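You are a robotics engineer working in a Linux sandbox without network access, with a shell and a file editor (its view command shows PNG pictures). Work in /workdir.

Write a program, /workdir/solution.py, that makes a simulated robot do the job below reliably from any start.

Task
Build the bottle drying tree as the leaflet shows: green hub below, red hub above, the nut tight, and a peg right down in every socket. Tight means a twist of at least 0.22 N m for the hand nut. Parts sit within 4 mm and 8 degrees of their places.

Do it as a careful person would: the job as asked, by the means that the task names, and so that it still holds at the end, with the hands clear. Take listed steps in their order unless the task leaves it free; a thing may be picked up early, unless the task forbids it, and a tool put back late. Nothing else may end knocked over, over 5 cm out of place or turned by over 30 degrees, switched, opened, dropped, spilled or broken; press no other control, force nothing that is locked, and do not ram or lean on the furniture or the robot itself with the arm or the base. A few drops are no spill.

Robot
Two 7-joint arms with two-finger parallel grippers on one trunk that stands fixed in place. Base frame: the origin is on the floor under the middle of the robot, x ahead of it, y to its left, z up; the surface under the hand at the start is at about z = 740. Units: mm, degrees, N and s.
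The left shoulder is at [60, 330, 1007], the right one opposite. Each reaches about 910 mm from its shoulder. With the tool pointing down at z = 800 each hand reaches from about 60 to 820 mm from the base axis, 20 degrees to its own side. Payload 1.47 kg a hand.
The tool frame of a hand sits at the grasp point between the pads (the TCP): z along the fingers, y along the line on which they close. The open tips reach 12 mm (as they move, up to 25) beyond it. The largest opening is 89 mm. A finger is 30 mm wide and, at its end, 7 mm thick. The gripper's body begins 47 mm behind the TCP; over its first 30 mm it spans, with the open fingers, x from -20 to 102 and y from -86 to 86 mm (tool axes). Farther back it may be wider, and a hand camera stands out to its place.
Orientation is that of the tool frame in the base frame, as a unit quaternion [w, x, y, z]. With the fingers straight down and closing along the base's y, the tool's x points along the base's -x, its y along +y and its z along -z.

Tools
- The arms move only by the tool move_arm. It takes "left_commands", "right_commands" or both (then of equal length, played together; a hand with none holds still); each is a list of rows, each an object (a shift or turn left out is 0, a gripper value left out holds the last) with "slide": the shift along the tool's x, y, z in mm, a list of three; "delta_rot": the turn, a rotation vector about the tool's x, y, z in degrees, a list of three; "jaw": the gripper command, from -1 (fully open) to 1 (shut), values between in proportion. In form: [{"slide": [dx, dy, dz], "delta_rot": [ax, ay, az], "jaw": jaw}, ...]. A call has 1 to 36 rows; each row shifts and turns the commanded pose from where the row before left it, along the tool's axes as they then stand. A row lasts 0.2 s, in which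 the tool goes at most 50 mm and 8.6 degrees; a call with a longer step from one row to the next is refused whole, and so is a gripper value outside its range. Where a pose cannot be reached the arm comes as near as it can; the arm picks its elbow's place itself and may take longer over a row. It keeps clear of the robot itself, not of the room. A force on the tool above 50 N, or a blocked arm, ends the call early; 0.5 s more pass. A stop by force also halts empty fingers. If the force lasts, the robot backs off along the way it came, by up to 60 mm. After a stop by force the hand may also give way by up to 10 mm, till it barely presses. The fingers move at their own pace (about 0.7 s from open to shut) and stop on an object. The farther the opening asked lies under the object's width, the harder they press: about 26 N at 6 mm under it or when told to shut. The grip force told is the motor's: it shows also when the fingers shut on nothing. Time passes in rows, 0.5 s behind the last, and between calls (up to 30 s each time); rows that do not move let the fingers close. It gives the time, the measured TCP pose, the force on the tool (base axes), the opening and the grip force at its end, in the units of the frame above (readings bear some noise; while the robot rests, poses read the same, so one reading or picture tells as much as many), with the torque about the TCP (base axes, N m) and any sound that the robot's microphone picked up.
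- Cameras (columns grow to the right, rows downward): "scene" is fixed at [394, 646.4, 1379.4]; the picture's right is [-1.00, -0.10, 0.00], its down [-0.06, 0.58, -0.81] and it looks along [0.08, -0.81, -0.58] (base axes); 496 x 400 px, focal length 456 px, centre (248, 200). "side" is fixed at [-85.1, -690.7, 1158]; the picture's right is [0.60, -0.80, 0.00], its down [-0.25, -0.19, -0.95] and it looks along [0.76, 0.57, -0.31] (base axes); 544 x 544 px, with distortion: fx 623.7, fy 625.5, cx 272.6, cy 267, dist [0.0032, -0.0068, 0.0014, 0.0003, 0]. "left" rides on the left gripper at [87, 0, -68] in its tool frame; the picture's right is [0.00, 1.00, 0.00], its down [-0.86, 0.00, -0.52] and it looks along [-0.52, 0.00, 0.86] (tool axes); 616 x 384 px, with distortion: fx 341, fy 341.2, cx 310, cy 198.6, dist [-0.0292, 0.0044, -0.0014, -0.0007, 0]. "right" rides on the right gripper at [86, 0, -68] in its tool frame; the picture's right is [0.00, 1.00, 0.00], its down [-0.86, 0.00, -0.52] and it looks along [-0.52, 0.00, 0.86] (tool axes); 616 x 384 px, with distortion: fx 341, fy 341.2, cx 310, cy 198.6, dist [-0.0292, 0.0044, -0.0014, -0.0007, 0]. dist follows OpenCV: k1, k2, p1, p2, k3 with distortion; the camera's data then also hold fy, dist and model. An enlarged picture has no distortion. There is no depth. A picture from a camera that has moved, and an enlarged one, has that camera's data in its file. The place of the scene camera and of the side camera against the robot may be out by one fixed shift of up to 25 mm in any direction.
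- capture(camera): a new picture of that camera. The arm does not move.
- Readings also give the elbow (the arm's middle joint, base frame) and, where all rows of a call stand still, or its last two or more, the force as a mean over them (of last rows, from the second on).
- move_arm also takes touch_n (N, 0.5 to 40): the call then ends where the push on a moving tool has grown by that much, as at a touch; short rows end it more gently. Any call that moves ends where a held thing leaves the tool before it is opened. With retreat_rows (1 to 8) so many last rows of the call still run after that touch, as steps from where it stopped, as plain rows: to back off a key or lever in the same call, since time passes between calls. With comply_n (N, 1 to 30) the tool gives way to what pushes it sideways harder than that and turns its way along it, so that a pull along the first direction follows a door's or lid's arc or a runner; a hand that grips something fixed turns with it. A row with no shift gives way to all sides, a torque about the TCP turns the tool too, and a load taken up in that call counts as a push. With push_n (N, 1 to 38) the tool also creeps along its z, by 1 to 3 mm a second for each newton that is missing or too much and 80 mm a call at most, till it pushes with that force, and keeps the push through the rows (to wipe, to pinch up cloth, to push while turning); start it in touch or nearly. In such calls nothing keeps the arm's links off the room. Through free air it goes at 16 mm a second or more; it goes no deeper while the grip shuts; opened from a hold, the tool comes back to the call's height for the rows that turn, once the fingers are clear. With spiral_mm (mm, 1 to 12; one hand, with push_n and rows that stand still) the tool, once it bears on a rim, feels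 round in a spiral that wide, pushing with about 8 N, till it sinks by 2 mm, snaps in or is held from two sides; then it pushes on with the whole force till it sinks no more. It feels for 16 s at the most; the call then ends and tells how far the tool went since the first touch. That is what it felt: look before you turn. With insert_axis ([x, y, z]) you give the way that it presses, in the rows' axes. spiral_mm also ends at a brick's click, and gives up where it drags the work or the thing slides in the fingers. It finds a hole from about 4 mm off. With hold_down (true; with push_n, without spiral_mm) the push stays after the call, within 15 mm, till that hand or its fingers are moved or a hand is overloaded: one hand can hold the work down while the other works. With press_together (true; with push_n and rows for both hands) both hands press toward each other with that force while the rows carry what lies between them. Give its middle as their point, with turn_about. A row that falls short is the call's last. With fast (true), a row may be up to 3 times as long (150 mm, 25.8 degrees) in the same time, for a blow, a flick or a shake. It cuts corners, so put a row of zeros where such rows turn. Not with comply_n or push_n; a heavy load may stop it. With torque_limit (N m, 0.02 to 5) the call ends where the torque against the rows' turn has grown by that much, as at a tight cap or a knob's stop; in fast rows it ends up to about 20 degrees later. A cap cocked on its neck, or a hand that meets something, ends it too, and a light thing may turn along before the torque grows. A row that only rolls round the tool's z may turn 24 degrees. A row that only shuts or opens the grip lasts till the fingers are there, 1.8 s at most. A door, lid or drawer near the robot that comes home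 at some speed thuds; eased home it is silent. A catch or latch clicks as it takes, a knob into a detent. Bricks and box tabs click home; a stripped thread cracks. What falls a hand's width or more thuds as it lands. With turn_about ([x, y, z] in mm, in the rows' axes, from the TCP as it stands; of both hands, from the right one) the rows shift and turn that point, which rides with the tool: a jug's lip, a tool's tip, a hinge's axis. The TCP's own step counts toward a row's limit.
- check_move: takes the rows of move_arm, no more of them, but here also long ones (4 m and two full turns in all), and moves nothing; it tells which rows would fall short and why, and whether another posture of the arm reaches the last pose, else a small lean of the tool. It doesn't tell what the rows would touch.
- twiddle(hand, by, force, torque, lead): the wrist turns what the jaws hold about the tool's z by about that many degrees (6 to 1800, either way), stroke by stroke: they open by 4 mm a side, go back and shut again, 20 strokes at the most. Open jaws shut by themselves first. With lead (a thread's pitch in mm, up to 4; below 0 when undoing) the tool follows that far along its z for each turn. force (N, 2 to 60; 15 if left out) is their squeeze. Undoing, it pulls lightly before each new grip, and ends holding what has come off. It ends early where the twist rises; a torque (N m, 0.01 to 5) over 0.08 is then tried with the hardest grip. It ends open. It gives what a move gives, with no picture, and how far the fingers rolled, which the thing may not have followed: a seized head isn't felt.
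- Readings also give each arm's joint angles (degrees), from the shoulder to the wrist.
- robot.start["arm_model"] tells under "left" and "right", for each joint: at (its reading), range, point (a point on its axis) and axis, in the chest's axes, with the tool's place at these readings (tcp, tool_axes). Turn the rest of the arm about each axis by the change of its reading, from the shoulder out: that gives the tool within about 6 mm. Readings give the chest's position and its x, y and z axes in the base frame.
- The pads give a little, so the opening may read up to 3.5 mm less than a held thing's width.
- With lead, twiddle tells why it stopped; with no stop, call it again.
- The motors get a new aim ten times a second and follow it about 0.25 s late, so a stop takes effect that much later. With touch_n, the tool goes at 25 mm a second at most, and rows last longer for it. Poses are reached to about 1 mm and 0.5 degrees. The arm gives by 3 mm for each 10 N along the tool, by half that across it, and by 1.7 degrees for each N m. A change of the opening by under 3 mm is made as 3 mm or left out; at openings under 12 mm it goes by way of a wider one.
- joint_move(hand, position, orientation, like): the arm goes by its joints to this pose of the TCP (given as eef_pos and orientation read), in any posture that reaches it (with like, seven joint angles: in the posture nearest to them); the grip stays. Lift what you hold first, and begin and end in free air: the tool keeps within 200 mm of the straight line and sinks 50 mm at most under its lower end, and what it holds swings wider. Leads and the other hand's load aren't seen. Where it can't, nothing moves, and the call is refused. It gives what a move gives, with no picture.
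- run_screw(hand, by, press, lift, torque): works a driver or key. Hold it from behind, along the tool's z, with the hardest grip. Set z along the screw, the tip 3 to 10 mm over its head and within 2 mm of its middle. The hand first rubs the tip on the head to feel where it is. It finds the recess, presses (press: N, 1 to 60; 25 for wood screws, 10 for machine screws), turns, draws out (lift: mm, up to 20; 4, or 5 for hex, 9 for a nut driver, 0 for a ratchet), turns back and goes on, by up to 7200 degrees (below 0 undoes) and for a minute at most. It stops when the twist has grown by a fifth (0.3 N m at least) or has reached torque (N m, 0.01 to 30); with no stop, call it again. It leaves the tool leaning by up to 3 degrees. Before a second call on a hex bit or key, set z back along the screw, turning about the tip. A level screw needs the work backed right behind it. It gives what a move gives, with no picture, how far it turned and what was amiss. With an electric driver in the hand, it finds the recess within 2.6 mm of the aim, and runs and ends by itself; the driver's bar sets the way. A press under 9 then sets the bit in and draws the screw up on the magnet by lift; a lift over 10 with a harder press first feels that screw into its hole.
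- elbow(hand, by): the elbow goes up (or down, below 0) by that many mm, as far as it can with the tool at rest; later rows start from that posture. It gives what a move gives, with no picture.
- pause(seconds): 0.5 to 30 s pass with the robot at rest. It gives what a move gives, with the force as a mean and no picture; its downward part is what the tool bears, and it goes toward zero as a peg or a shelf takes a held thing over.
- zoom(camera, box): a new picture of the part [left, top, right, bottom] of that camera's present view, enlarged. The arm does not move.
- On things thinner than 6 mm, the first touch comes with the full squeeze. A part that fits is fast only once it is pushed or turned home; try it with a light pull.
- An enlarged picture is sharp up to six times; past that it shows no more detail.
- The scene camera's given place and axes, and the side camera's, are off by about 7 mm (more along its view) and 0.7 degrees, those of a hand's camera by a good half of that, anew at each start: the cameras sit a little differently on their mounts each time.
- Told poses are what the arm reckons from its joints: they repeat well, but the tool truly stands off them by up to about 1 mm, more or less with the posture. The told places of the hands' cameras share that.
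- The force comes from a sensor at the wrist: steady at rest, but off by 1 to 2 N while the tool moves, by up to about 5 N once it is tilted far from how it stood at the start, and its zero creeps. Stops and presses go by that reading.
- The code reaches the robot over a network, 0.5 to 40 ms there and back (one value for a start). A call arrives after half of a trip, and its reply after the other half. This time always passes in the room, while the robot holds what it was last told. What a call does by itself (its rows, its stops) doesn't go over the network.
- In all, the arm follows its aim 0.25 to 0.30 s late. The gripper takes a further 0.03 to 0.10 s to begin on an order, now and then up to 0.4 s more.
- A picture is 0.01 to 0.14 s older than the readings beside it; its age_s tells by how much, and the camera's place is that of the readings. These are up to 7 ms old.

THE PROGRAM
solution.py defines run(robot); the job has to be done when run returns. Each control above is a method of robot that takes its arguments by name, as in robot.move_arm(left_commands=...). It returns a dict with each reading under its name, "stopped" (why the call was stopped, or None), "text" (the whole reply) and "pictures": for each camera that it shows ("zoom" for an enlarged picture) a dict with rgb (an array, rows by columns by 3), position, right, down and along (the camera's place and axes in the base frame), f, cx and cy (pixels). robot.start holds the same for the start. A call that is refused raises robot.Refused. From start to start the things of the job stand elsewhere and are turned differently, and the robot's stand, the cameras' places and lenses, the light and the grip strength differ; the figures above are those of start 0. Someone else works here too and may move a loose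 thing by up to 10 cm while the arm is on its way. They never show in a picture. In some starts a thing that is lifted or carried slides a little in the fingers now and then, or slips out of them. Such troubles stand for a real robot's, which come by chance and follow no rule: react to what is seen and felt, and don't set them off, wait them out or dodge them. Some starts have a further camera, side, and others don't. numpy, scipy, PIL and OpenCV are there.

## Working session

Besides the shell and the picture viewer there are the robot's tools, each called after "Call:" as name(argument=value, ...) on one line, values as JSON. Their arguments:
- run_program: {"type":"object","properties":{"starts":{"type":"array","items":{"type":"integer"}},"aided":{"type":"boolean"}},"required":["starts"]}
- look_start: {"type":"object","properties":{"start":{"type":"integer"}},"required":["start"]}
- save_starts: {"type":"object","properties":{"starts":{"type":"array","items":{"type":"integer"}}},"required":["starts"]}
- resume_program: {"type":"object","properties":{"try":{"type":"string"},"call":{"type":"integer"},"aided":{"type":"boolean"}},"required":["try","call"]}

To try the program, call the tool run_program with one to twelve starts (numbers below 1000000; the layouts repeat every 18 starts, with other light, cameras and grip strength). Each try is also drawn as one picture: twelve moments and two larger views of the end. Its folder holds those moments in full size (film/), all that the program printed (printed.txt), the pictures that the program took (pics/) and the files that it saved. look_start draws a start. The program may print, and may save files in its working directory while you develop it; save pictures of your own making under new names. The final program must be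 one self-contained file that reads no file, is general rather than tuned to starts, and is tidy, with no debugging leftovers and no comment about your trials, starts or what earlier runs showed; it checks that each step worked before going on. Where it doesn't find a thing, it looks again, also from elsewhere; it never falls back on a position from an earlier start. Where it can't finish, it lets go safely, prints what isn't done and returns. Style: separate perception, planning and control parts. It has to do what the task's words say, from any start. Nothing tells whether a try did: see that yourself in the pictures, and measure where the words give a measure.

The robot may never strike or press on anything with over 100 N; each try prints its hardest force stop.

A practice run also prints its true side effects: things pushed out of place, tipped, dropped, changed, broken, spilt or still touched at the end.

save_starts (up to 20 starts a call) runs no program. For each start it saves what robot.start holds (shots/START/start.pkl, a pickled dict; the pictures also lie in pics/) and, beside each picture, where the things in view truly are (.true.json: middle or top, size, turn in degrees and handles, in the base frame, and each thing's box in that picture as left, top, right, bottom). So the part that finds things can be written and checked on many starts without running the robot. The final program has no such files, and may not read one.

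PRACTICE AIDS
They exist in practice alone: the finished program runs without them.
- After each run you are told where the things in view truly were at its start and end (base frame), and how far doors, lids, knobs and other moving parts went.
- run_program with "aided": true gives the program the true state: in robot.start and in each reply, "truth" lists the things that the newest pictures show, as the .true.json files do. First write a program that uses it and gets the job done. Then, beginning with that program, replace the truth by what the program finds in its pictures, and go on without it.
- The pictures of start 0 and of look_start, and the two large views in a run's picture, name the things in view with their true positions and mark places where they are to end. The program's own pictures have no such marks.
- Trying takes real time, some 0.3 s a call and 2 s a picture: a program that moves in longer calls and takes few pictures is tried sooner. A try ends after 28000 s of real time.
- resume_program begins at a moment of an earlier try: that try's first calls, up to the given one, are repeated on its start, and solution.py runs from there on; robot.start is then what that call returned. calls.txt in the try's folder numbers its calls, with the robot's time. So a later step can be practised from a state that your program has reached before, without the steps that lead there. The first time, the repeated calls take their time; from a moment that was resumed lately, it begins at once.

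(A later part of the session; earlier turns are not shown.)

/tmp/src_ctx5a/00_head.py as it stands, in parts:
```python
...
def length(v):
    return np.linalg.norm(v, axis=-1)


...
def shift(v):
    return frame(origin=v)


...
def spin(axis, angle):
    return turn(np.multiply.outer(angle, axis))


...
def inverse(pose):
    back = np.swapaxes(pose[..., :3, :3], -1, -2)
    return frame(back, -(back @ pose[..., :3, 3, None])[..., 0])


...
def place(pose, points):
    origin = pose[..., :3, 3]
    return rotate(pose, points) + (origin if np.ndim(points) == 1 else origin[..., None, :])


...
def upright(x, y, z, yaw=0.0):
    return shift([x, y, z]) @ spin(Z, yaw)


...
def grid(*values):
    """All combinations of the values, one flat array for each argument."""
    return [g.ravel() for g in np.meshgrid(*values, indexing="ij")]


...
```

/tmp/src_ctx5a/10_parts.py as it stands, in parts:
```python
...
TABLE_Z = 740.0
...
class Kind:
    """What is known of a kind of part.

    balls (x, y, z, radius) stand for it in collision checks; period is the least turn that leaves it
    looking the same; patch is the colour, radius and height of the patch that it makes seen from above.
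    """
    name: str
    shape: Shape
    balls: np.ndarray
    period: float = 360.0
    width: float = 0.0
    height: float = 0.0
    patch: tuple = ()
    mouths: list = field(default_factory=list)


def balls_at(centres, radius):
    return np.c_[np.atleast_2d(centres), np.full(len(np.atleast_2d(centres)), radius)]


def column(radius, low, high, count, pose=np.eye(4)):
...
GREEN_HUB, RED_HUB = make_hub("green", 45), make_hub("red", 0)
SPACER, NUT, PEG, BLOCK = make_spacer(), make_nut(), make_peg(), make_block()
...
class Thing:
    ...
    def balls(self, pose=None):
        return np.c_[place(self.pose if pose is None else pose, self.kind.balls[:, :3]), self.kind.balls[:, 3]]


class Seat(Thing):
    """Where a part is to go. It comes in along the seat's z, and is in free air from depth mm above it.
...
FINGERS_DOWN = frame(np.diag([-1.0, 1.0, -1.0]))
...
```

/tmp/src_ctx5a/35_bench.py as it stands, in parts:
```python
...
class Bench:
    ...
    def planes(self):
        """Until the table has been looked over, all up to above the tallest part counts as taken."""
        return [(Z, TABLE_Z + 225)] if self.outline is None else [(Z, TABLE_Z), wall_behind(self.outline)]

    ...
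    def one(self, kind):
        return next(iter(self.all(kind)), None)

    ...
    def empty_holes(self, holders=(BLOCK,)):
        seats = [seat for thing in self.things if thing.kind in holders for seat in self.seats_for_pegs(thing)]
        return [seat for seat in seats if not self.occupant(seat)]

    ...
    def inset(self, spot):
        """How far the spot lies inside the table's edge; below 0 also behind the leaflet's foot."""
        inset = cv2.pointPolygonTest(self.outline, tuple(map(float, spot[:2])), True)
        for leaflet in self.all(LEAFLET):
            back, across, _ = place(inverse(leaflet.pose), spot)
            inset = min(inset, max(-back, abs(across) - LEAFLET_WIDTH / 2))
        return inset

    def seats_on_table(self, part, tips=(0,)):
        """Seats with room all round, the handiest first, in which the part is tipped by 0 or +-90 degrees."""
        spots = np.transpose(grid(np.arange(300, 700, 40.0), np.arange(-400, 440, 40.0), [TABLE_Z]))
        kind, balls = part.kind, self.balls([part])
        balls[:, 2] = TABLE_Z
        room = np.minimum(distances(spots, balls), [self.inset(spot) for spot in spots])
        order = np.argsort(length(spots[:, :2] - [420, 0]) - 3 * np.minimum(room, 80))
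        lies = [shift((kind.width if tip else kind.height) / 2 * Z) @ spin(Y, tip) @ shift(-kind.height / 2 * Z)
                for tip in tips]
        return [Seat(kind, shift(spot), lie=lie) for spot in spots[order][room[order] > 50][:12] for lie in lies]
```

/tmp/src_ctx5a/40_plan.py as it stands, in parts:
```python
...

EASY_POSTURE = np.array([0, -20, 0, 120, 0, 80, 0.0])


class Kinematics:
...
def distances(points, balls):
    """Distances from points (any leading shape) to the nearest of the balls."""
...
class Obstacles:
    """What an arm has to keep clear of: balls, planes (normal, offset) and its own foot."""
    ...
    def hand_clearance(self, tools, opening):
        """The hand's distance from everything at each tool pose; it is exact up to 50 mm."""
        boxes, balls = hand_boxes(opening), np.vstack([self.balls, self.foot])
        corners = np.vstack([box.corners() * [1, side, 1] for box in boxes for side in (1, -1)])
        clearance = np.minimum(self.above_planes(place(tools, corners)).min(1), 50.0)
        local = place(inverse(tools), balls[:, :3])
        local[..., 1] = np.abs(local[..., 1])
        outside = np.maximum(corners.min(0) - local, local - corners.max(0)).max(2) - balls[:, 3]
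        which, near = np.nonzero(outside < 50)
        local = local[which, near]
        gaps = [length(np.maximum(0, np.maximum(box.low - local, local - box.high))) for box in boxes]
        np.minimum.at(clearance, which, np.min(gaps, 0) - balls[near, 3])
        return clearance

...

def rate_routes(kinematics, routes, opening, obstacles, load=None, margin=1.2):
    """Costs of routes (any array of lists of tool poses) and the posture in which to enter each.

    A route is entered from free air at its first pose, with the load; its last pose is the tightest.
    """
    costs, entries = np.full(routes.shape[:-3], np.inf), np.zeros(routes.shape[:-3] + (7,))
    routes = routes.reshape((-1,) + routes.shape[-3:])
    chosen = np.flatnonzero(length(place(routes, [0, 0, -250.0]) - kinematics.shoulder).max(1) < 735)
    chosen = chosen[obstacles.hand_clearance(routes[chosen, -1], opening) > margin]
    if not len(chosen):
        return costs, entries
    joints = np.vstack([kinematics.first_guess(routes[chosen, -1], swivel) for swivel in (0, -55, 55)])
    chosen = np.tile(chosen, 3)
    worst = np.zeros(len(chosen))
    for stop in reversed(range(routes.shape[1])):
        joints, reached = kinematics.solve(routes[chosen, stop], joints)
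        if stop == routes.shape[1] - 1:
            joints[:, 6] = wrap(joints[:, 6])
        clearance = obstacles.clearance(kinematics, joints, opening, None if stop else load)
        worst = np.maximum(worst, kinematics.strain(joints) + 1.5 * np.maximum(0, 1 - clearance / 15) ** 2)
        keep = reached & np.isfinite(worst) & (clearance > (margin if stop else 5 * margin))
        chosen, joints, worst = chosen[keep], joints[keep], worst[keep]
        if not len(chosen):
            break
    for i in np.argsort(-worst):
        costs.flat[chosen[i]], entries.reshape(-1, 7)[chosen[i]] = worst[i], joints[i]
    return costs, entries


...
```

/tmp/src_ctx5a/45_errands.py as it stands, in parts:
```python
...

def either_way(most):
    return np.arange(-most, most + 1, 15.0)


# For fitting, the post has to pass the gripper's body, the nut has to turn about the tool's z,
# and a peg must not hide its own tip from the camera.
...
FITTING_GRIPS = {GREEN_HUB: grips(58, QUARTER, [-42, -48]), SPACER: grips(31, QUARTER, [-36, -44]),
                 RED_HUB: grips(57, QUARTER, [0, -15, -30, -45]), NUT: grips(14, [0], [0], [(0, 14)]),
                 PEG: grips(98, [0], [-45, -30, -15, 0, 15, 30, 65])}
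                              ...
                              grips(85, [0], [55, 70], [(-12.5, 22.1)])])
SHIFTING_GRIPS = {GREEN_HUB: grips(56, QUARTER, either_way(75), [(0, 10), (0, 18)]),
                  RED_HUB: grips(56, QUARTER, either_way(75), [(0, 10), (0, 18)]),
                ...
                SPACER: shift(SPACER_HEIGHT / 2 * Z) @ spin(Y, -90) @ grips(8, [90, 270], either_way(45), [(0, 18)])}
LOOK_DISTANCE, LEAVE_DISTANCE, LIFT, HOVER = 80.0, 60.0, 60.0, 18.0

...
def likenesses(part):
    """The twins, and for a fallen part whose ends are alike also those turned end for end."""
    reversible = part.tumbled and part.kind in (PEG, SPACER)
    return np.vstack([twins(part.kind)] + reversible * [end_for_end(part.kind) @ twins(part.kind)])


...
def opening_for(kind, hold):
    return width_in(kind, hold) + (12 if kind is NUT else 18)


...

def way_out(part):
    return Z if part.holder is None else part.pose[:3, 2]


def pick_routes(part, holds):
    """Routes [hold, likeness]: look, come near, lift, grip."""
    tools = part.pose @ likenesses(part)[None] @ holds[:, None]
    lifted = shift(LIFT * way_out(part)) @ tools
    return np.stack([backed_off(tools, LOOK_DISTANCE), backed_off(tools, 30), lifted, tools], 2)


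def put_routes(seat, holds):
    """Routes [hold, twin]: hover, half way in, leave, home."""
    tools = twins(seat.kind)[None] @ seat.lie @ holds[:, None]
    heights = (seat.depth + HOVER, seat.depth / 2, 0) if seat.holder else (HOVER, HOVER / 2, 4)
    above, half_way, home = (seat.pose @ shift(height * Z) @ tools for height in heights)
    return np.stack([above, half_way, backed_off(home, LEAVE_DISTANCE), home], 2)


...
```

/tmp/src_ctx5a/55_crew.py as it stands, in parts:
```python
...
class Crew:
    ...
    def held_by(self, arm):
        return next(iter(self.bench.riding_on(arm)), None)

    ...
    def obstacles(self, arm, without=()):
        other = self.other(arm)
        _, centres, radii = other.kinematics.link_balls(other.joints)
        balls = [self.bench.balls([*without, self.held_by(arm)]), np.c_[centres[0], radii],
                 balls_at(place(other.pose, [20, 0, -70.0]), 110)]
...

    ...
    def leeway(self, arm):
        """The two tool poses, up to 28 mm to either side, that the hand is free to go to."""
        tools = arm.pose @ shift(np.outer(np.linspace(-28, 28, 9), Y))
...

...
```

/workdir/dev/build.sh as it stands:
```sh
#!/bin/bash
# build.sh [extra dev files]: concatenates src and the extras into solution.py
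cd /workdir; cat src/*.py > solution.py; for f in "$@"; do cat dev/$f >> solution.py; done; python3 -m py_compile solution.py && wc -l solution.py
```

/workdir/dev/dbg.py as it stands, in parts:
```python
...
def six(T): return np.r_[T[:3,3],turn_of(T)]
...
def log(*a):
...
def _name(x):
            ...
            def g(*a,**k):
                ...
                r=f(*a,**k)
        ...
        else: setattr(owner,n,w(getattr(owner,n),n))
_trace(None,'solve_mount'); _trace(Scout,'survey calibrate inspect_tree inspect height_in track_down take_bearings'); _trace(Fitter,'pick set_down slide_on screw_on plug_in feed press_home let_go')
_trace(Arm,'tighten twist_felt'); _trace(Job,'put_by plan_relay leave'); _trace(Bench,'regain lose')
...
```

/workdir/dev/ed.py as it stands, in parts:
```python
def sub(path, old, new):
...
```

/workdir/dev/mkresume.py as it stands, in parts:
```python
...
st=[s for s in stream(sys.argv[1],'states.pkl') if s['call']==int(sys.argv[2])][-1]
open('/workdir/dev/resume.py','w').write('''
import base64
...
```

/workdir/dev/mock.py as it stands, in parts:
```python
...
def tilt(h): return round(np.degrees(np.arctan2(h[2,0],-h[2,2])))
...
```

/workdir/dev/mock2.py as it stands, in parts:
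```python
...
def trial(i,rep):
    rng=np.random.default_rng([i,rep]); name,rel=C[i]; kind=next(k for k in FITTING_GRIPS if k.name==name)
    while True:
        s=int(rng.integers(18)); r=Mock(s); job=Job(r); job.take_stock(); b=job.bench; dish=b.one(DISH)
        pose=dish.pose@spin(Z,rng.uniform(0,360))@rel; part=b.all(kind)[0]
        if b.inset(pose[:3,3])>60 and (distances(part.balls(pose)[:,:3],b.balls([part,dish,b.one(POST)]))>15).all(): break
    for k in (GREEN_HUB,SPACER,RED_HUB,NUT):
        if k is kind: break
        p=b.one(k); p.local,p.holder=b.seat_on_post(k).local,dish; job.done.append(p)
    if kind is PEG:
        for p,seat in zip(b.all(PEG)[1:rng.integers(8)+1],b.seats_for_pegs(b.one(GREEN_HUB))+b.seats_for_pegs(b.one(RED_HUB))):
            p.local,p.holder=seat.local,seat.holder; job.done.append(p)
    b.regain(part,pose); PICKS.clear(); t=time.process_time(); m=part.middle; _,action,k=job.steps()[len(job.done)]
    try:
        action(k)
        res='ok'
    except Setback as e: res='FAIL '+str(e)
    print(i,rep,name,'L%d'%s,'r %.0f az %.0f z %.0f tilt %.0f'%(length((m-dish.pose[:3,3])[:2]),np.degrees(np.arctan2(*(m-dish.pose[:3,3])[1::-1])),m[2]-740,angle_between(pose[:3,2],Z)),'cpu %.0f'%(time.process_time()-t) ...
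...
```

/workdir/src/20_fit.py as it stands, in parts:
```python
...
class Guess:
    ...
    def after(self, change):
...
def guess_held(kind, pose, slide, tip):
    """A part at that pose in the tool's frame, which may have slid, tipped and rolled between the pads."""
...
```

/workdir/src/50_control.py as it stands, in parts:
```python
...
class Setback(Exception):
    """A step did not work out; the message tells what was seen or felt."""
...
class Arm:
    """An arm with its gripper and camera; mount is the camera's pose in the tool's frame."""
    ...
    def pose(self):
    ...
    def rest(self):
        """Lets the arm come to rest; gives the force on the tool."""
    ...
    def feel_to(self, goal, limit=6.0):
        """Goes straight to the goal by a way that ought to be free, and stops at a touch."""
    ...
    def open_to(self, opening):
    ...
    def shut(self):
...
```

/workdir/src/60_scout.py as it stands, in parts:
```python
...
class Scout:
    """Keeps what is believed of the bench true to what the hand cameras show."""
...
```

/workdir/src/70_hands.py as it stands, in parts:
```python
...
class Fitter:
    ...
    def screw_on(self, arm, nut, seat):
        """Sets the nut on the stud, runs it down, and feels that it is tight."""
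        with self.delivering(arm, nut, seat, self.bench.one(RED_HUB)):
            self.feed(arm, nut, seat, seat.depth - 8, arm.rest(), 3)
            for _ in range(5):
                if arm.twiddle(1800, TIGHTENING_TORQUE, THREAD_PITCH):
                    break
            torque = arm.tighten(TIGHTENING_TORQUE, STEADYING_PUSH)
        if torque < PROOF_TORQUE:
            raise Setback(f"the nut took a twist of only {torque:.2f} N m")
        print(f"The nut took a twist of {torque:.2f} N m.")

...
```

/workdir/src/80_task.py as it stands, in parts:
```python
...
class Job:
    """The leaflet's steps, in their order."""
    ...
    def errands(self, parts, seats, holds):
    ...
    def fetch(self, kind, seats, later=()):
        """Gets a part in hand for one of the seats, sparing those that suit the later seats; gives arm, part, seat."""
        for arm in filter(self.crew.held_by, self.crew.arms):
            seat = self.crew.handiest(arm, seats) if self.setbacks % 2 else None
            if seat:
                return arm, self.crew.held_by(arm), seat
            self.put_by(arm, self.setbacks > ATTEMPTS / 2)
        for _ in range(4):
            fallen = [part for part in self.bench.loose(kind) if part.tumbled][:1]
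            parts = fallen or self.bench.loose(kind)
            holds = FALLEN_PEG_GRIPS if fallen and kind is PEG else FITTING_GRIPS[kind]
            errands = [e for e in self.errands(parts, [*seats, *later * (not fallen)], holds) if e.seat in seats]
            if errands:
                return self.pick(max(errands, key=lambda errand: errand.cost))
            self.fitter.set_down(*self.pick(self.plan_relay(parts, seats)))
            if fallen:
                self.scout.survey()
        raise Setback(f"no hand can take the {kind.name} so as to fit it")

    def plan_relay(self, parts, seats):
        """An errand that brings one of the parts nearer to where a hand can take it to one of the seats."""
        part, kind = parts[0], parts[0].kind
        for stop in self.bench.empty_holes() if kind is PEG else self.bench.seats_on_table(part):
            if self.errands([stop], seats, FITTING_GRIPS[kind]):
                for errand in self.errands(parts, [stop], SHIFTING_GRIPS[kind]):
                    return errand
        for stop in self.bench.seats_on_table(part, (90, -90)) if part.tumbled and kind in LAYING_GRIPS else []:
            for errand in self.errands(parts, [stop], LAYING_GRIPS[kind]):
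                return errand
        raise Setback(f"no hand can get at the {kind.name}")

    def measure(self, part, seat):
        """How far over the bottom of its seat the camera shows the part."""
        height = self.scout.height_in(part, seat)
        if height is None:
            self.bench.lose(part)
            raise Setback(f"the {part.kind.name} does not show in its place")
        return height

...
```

```bash
cd /workdir; cp -r src /tmp/src_ctx6a; cat > /tmp/p3.py <<'E'
import sys,re; sys.path.insert(0,'/workdir/dev')
from ed import sub
s=open('/workdir/src/45_errands.py').read()
a=s.index('SHIFTING_GRIPS = {'); b=s.index('LOOK_DISTANCE, LEAVE')
s=s[:a]+'''# Where on its axis a part may be gripped to shift it, and the tips in which it can rest on its way to upright.
GRIP_HEIGHTS = {GREEN_HUB: (48, 57), RED_HUB: (48, 57), SPACER: (14, 35), NUT: (8, 17), PEG: (50, 112)}
RESTING_TIPS = {SPACER: [(90, -90)], NUT: [(90, -90), (180,)], PEG: [(90, -90)]}
'''+s[b:]
s=s.replace('''def either_way(most):
    return np.arange(-most, most + 1, 15.0)


''','')
open('/workdir/src/45_errands.py','w').write(s)
sub('src/45_errands.py','''def way_out(part):''','''def shifting_grips(part, obstacles):
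    """Yields sets of holds for which there is room round the part as it lies: by its sides, then by its ends."""
    kind, random, count = part.kind, np.random.default_rng(0), 80000 // len(likenesses(part))
    azimuths, tilts = spin(Z, random.choice(kind.rolls, count)), spin(Y, random.uniform(-180, 180, count))
    pads = np.c_[random.uniform(-12, 12, count), np.zeros(count), 22 - 12 * random.random(count) ** 2]
    heights = shift(np.outer(random.uniform(*GRIP_HEIGHTS[kind], count), Z))
    by_sides = heights @ azimuths @ FINGERS_DOWN @ tilts @ shift(-pads)
    by_ends = shift(kind.height / 2 * Z) @ azimuths @ spin(X, 90) @ tilts @ shift(-1.35 * pads)
    for holds in [by_sides] + [by_ends] * (kind in (SPACER, NUT)):
        opening = opening_for(kind, holds[0])
        room = np.max([obstacles.hand_clearance(pose @ holds, opening) for pose in part.pose @ likenesses(part)], 0)
        if (room > MARGIN).any():
            yield holds[room > MARGIN][:100]


def way_out(part):''')
sub('src/40_plan.py','''EASY_POSTURE = np.array([0, -20, 0, 120, 0, 80, 0.0])
''','''EASY_POSTURE = np.array([0, -20, 0, 120, 0, 80, 0.0])
MARGIN = 1.2
''')
sub('src/40_plan.py','margin=1.2','margin=MARGIN')
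sub('src/10_parts.py','''    mouths: list = field(default_factory=list)
''','''    mouths: list = field(default_factory=list)

    @property
    def rolls(self):
        """Evenly spread turns about its axis that differ; a round part has only one."""
        return np.arange(0, self.period % 360 or 1, 15.0)
''')
sub('src/35_bench.py','''        """Seats with room all round, the handiest first, in which the part is tipped by 0 or +-90 degrees."""
        spots = np.transpose(grid(np.arange(300, 700, 40.0), np.arange(-400, 440, 40.0), [TABLE_Z]))''','''        """Handy seats with room all round, in which the part is tipped by so many quarter turns (in degrees)."""
        spots = np.transpose(grid(np.arange(300, 700, 60.0), np.arange(-420, 440, 70.0), [TABLE_Z]))''')
sub('src/35_bench.py','''        order = np.argsort(length(spots[:, :2] - [420, 0]) - 3 * np.minimum(room, 80))
        lies = [shift((kind.width if tip else kind.height) / 2 * Z) @ spin(Y, tip) @ shift(-kind.height / 2 * Z)
                for tip in tips]
        return [Seat(kind, shift(spot), lie=lie) for spot in spots[order][room[order] > 50][:12] for lie in lies]''','''        order = np.argsort(length(spots[:, :2] - [420, 0]) - 3 * np.minimum(room, 110))
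        lies = [shift((kind.width if tip % 180 else kind.height) / 2 * Z) @ spin(Y, tip)
                @ upright(0, 0, -kind.height / 2, -roll) for tip in tips for roll in (kind.rolls if tip else [0])]
        spots = spots[order][room[order] > 50][:4 if any(tips) else 10]
        return [Seat(kind, shift(spot), lie=lie) for spot in spots for lie in lies]''')
s=open('/workdir/src/80_task.py').read()
a=s.index('    def plan_relay('); b=s.index('    def measure(')
s=s[:a]+'''    def plan_relay(self, parts, seats):
        """An errand that stands a part where a hand can take it to one of the seats, or else lays it in the open."""
        part, kind = parts[0], parts[0].kind
        stands = self.bench.empty_holes() if kind is PEG else self.bench.seats_on_table(part)
        stands = [stand for stand in stands if self.errands([stand], seats, FITTING_GRIPS[kind])]
        rests = [self.bench.seats_on_table(part, tips) for tips in RESTING_TIPS.get(kind, []) if part.tumbled]
        hold_sets = shifting_grips(part, Obstacles(self.bench.balls(), self.bench.planes()))
        for stops, holds in itertools.product(filter(None, [stands] + rests), hold_sets):
            for errand in self.errands(parts, stops, holds):
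                return errand
        raise Setback(f"no hand can get at the {kind.name}")

'''+s[b:]
s=s.replace('''        for _ in range(4):
            fallen =''','''        for _ in range(5):
            fallen =''')
open('/workdir/src/80_task.py','w').write(s)
E
python3 /tmp/p3.py; dev/build.sh dbg.py once.py; cd dev; sed -i 's/^        action(k)/        with contextlib.redirect_stdout(sys.stdout if os.environ.get("V") else io.StringIO()): action(k)/' mock2.py; export OMP_NUM_THREADS=1; (timeout 570 python3 mock2.py 0 > /tmp/m2_0.txt 2>&1 &  timeout 570 python3 mock2.py 1 > /tmp/m2_1.txt 2>&1; wait); cat /tmp/m2_0.txt /tmp/m2_1.txt | sort -n | awk 'gsub(/:/,":")!=1'
```

```text
2188 solution.py
0 0 green hub L15 r 73 az 104 z 44 tilt 79 cpu 19 l-55:1.3 l-48:0.9 ok
0 1 green hub L9 r 73 az -128 z 44 tilt 79 cpu 22 r-35:1.4 r-48:1.3 ok
1 1 green hub L9 r 73 az -60 z 43 tilt 76 cpu 14 r-55:1.4 r-48:1.1 ok
3 0 nut L14 r 72 az -59 z 21 tilt 179 cpu 36 r136:4.4 l49:2.8 l0:1.4 ok
3 1 nut L17 r 72 az 99 z 21 tilt 179 cpu 150 r136:4.5 l-73:2.0 l85:2.0 l-65:2.1 l-95:2.1 FAIL no hand can take the nut so as to fit it
4 0 nut L13 r 73 az -20 z 22 tilt 176 cpu 32 r157:5.7 r49:2.4 r0:1.3 ok
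4 1 nut L7 r 73 az 133 z 22 tilt 176 cpu 41 r138:4.5 l60:2.4 r0:1.3 ok
5 0 nut L12 r 72 az 148 z 21 tilt 2 cpu 34 r-32:1.4 l0:1.2 ok
5 1 nut L2 r 72 az 46 z 21 tilt 2 cpu 27 l-19:1.7 l0:1.2 ok
6 0 nut L8 r 72 az 153 z 21 tilt 1 cpu 21 r-32:2.5 l0:1.2 ok
6 1 nut L1 r 72 az -18 z 21 tilt 1 cpu 32 r-27:1.3 l0:1.7 ok
7 0 peg L17 r 305 az -131 z 6 tilt 90 cpu 13 r75:4.6 l-15:0.8 ok
8 0 peg L12 r 148 az 24 z 21 tilt 74 cpu 16 l83:3.0 l30:1.0 ok
10 0 peg L2 r 265 az 89 z 6 tilt 90 cpu 12 l90:3.6 r-15:0.9 ok
13 0 peg L16 r 219 az 178 z 6 tilt 90 cpu 12 l90:3.6 r15:1.0 ok
13 1 peg L5 r 219 az 44 z 6 tilt 90 cpu 15 l88:3.9 r15:1.0 ok
14 1 peg L0 r 136 az 61 z 23 tilt 108 cpu 16 l89:2.4 l30:1.0 ok
16 0 peg L9 r 63 az -109 z 36 tilt 93 cpu 21 r-62:2.3 r65:1.7 ok
16 1 peg L7 r 63 az -60 z 36 tilt 93 cpu 19 r-31:2.0 r15:0.8 ok
18 0 peg L16 r 139 az -127 z 23 tilt 72 cpu 16 l-59:2.2 r-15:0.9 ok
19 0 peg L14 r 272 az 3 z 6 tilt 90 cpu 7 FAIL no hand can get at the peg
20 0 peg L16 r 212 az -159 z 6 tilt 90 cpu 13 l88:3.8 r15:1.0 ok
20 1 peg L2 r 212 az -61 z 6 tilt 90 cpu 14 r75:4.3 r-15:0.9 ok
22 1 peg L4 r 310 az -27 z 6 tilt 90 cpu 6 FAIL no hand can get at the peg
23 1 peg L12 r 129 az -24 z 25 tilt 71 cpu 19 l-59:2.3 r30:1.0 ok
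26 1 red hub L13 r 74 az -36 z 43 tilt 76 cpu 18 r-53:1.6 r-30:0.8 ok
27 0 red hub L0 r 170 az 63 z 31 tilt 124 cpu 14 FAIL no hand can get at the red hub
27 1 red hub L1 r 170 az -123 z 31 tilt 124 cpu 13 FAIL no hand can get at the red hub
28 0 spacer L11 r 77 az -46 z 24 tilt 90 cpu 50 r128:4.1 l63:2.3 l-44:1.4 ok
28 1 spacer L13 r 77 az -11 z 24 tilt 90 cpu 37 r81:3.9 l71:2.4 l-44:1.3 ok
30 0 spacer L1 r 71 az 76 z 33 tilt 23 cpu 37 l22:1.0 r-44:1.7 ok
30 1 spacer L14 r 71 az 84 z 33 tilt 23 cpu 26 l19:1.0 l-44:1.4 ok
31 0 spacer L9 r 207 az 31 z 15 tilt 90 cpu 17 l-22:2.6 l-44:1.4 ok
31 1 spacer L3 r 207 az 34 z 15 tilt 90 cpu 15 l71:2.6 l-44:1.3 ok
33 0 spacer L15 r 70 az -174 z 26 tilt 90 cpu 59 l-164:3.5 r65:2.3 r-44:1.3 ok
```

```bash
cd /workdir; cat > /tmp/p4.py <<'E'
import sys,re; sys.path.insert(0,'/workdir/dev')
from ed import sub
sub('src/40_plan.py','''        local = place(inverse(tools), balls[:, :3])
''','''        hopeful = np.flatnonzero(clearance > -5)
        local = place(inverse(tools[hopeful]), balls[:, :3])
''')
sub('src/40_plan.py','np.minimum.at(clearance, which,','np.minimum.at(clearance, hopeful[which],')
sub('src/45_errands.py','[:100]','[:300]')
E
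python3 /tmp/p4.py; cat > /tmp/q5.py <<'E'
import sys; sys.path.insert(0,'/workdir/dev')
import mock2
from mock2 import *
def probe(self,parts,seats):
    part=parts[0]; kind=part.kind; t=time.time()
    holds=next(shifting_grips(part, Obstacles(self.bench.balls(), self.bench.planes()))); print(time.time()-t,len(holds))
    T=np.array([tilt(h@np.eye(4)) for h in holds]); print(np.sort(T)[::6])
    st=self.bench.seats_on_table(part); print([s.pose[:2,3] for s in st])
    for arm in self.crew.arms:
        ob=self.crew.obstacles(arm); op=opening_for(kind,holds[0])
        p=rate_routes(arm.kinematics,pick_routes(part,holds),op,ob)[0].min(1); print(arm.side,'pick',np.sort(T[np.isfinite(p)])[::6],time.time()-t)
        for s in st[:4]:
            q=rate_routes(arm.kinematics,put_routes(s,holds),op,ob)[0].min(1); print('  put',np.sort(T[np.isfinite(q)]),time.time()-t)
    raise Setback('probe')
Job.plan_relay=probe
for a in sys.argv[1:]: trial(*map(int,a.split('/')))
E
cd dev; V=1 OMP_NUM_THREADS=1 python3 /tmp/q5.py 27/0
```

```text
1.0586051940917969 62
[-116 -109 -102  -97  -91  -87  -86   97  102  108  111]
[array([360.,   0.]), array([360.,  70.]), array([420.,  70.]), array([300.,   0.]), array([360., -70.]), array([300.,  70.]), array([300., -70.]), array([360., 140.]), array([ 360., -140.]), array([420.,   0.])]
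left pick [-116 -109 -102  -97  -91  -87   94  100  106  110] 1.1721954345703125
  put [] 1.1736245155334473
  put [] 1.1747593879699707
  put [] 1.1757807731628418
  put [] 1.1767504215240479
right pick [-116 -109 -102  -97  -91  -87   95  101  111] 1.2598142623901367
  put [] 1.261176347732544
  put [] 1.2621710300445557
  put [] 1.263087272644043
  put [] 1.2639892101287842
27 0 red hub L0 r 170 az 63 z 31 tilt 124 cpu 1 FAIL probe
```

```bash
cd /workdir; cat > /tmp/p5.py <<'E'
import sys,re; sys.path.insert(0,'/workdir/dev')
from ed import sub
sub('src/10_parts.py','''
    @property
    def rolls(self):
        """Evenly spread turns about its axis that differ; a round part has only one."""
        return np.arange(0, self.period % 360 or 1, 15.0)
''','')
sub('src/45_errands.py','''# Where on its axis a part may be gripped to shift it, and the tips in which it can rest on its way to upright.
GRIP_HEIGHTS = {GREEN_HUB: (48, 57), RED_HUB: (48, 57), SPACER: (14, 35), NUT: (8, 17), PEG: (50, 112)}
RESTING_TIPS = {SPACER: [(90, -90)], NUT: [(90, -90), (180,)], PEG: [(90, -90)]}
''','''# Where on its axis a part may be gripped only to shift it, and how it can rest on its way to standing upright.
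GRIP_HEIGHTS = {GREEN_HUB: (48, 57), RED_HUB: (48, 57), SPACER: (14, 35), NUT: (8, 17), PEG: (50, 112)}
RESTS = {GREEN_HUB: [tipped(57, [0, 90])], RED_HUB: [tipped(57, [45])], SPACER: [tipped(90, rolls(SPACER))],
         NUT: [tipped(90, rolls(NUT)), tipped(180, [0])], PEG: [tipped(90, [0])]}
''')
sub('src/45_errands.py','''# For fitting, the post has''','''def rolls(kind):
    """Evenly spread turns about a part's axis that all differ; a round part has only one."""
    return np.arange(0, kind.period % 360 or 1, 15.0)


def tipped(tip, azimuths):
    """Turns that tip a part over, toward and away from each of the azimuths."""
    tips, azimuths = grid([tip, -tip], azimuths)
    return spin(Y, tips) @ spin(Z, -azimuths)


# For fitting, the post has''')
sub('src/45_errands.py','random.choice(kind.rolls, count)','random.choice(rolls(kind), count)')
s=open('/workdir/src/35_bench.py').read()
a=s.index('    def seats_on_table')
s=s[:a]+'''    def seats_on_table(self, part, turns=(np.eye(4),)):
        """Handy seats with room all round, in which the part lies turned in one of these ways."""
        spots = np.transpose(grid(np.arange(320, 700, 60.0), np.arange(-420, 440, 70.0), [TABLE_Z]))
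        kind, balls = part.kind, self.balls([part])
        balls[:, 2] = TABLE_Z
        room = np.minimum(distances(spots, balls), [self.inset(spot) for spot in spots])
        order = np.argsort(length(spots[:, :2] - [420, 0]) - 3 * np.minimum(room, 110))
        spots = spots[order][room[order] > 50][:max(3, 10 // len(turns))]
        lies = turns @ shift(-kind.height / 2 * Z)
        lies = shift(np.outer(-place(lies, kind.shape.points)[..., 2].min(1), Z)) @ lies
        return [Seat(kind, shift(spot), lie=lie) for spot in spots for lie in lies]
'''
open('/workdir/src/35_bench.py','w').write(s+'\n\n')
sub('src/80_task.py','''[self.bench.seats_on_table(part, tips) for tips in RESTING_TIPS.get(kind, []) if part.tumbled]''','''[self.bench.seats_on_table(part, turns) for turns in RESTS[kind] if part.tumbled]''')
E
python3 /tmp/p5.py; dev/build.sh dbg.py once.py; cd dev; export OMP_NUM_THREADS=1; (timeout 570 python3 mock2.py 0 > /tmp/m2_0.txt 2>&1 &  timeout 570 python3 mock2.py 1 > /tmp/m2_1.txt 2>&1; wait); cat /tmp/m2_0.txt /tmp/m2_1.txt | sort -n | awk 'gsub(/:/,":")!=1'
```

```text
2196 solution.py
0 0 green hub L15 r 73 az 104 z 44 tilt 79 cpu 17 l-57:1.3 l-48:1.0 ok
0 1 green hub L9 r 73 az -128 z 44 tilt 79 cpu 26 r-55:1.3 r-48:1.1 ok
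1 1 green hub L9 r 73 az -60 z 43 tilt 76 cpu 11 r-55:1.4 r-48:1.1 ok
3 0 nut L14 r 72 az -59 z 21 tilt 179 cpu 15 r136:4.8 l62:2.4 l0:1.4 ok
3 1 nut L17 r 72 az 99 z 21 tilt 179 cpu 12 l136:4.9 l59:4.0 r0:1.8 ok
4 0 nut L13 r 73 az -20 z 22 tilt 176 cpu 28 r158:4.3 l-114:3.1 l61:2.2 r0:1.2 ok
4 1 nut L7 r 73 az 133 z 22 tilt 176 cpu 12 r138:4.8 r61:2.7 l0:1.3 ok
5 0 nut L12 r 72 az 148 z 21 tilt 2 cpu 21 r-32:1.4 l0:1.2 ok
5 1 nut L2 r 72 az 46 z 21 tilt 2 cpu 10 l-19:1.7 l0:1.2 ok
6 0 nut L8 r 72 az 153 z 21 tilt 1 cpu 7 r-32:2.4 l0:1.2 ok
6 1 nut L1 r 72 az -18 z 21 tilt 1 cpu 13 r-27:1.3 r0:1.6 ok
7 0 peg L17 r 305 az -131 z 6 tilt 90 cpu 8 r75:4.6 l-15:0.8 ok
8 0 peg L12 r 148 az 24 z 21 tilt 74 cpu 8 l83:3.0 l30:1.0 ok
10 0 peg L2 r 265 az 89 z 6 tilt 90 cpu 7 l90:3.6 r-15:0.9 ok
13 0 peg L16 r 219 az 178 z 6 tilt 90 cpu 6 l90:3.6 r15:1.0 ok
13 1 peg L5 r 219 az 44 z 6 tilt 90 cpu 7 l88:3.9 r15:1.0 ok
14 1 peg L0 r 136 az 61 z 23 tilt 108 cpu 10 l-46:2.0 l30:1.0 ok
16 0 peg L9 r 63 az -109 z 36 tilt 93 cpu 12 r-51:2.3 r65:1.7 ok
16 1 peg L7 r 63 az -60 z 36 tilt 93 cpu 9 r-51:1.9 r15:0.8 ok
18 0 peg L16 r 139 az -127 z 23 tilt 72 cpu 12 l-64:2.0 r-15:0.9 ok
19 0 peg L14 r 272 az 3 z 6 tilt 90 cpu 2 FAIL no hand can get at the peg
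20 0 peg L16 r 212 az -159 z 6 tilt 90 cpu 6 l88:3.8 r15:1.0 ok
20 1 peg L2 r 212 az -61 z 6 tilt 90 cpu 6 r75:4.3 r-15:0.9 ok
22 1 peg L4 r 310 az -27 z 6 tilt 90 cpu 2 FAIL no hand can get at the peg
23 1 peg L12 r 129 az -24 z 25 tilt 71 cpu 11 l-59:2.3 r30:1.0 ok
26 1 red hub L13 r 74 az -36 z 43 tilt 76 cpu 9 r-53:1.6 r-30:0.8 ok
27 0 red hub L0 r 170 az 63 z 31 tilt 124 cpu 8 l-91:3.1 r-30:1.1 ok
27 1 red hub L1 r 170 az -123 z 31 tilt 124 cpu 7 r98:3.0 l-30:1.2 ok
28 0 spacer L11 r 77 az -46 z 24 tilt 90 cpu 30 r-85:3.9 l63:2.2 l-44:1.4 ok
28 1 spacer L13 r 77 az -11 z 24 tilt 90 cpu 19 r81:3.9 l72:2.3 l-44:1.3 ok
30 0 spacer L1 r 71 az 76 z 33 tilt 23 cpu 26 l22:1.0 r-44:1.7 ok
30 1 spacer L14 r 71 az 84 z 33 tilt 23 cpu 16 l4:1.0 r-44:1.3 ok
31 0 spacer L9 r 207 az 31 z 15 tilt 90 cpu 6 l-32:2.5 l-44:1.3 ok
31 1 spacer L3 r 207 az 34 z 15 tilt 90 cpu 7 l72:2.5 l-44:1.3 ok
33 0 spacer L15 r 70 az -174 z 26 tilt 90 cpu 53 l-164:3.5 r53:2.3 r-44:1.5 ok
33 1 spacer L3 r 70 az -168 z 26 tilt 90 cpu 47 l-161:3.7 l71:2.5 r-44:1.3 ok
```

```bash
cd /workdir; cat > dev/e9.py <<'E'

# injected drops
ATTEMPTS=5
_R=[None]; _TODO={}
def _drop(arm,part):
    log('INJECT drop',_name(part)); arm.open_to(arm.opening+16); arm.rest(); arm.shut(); raise Setback('injected drop of the '+part.kind.name)
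def _next(part): return part and _TODO.get(part.kind) and _JOB[0].setbacks==0 and _TODO[part.kind][0]
_sw=Arm.swing_to
def _swing(self,joints):
    part=_JOB[0].crew.held_by(self)
    if _next(part)=='way':
        _TODO[part.kind].pop(0); _sw(self,self.joints+(joints-self.joints)*_R[0].uniform(0.2,0.9)); _drop(self,part)
    _sw(self,joints)
Arm.swing_to=_swing
_tb2=Scout.take_bearings
def _tb3(self,arm,part,landmark=None):
    mode=_next(part)
    if mode=='hover':
        _TODO[part.kind].pop(0); arm.feel_to(self.crew.leeway(arm)[_R[0].integers(2)]); _drop(arm,part)
    if mode=='slide':
        _TODO[part.kind].pop(0); g=guess_held(part.kind,part.local,1,1); log('INJECT slide, truly',six(part.local)); part.local=g.after(np.array([0,4,-17,_R[0].choice([-14,14]),0,0.]))
    return _tb2(self,arm,part,landmark)
Scout.take_bearings=_tb3
_steps=Job.steps
Job.steps=lambda self:_steps(self)[:7]
_run2=run
def run(robot):
    _R[0]=np.random.default_rng(int(abs(robot.start['left_eef_pos'][1])*10+robot.start['pictures']['left']['f']*100))
    for k in (GREEN_HUB,SPACER,RED_HUB,NUT): _TODO[k]=[_R[0].choice(['way','hover'])]
    _TODO[PEG]=['slide','way','hover']
    _run2(robot)
E
sed -i "s/height_in track_down take_bearings'/height_in track_down take_bearings inspect_held'/" dev/dbg.py; dev/build.sh dbg.py e9.py; df -h /workdir | tail -1; du -sh runs
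```

```text
2226 solution.py
/dev/vda        252G  4.0G   78G   5% /
2.3G	runs
```

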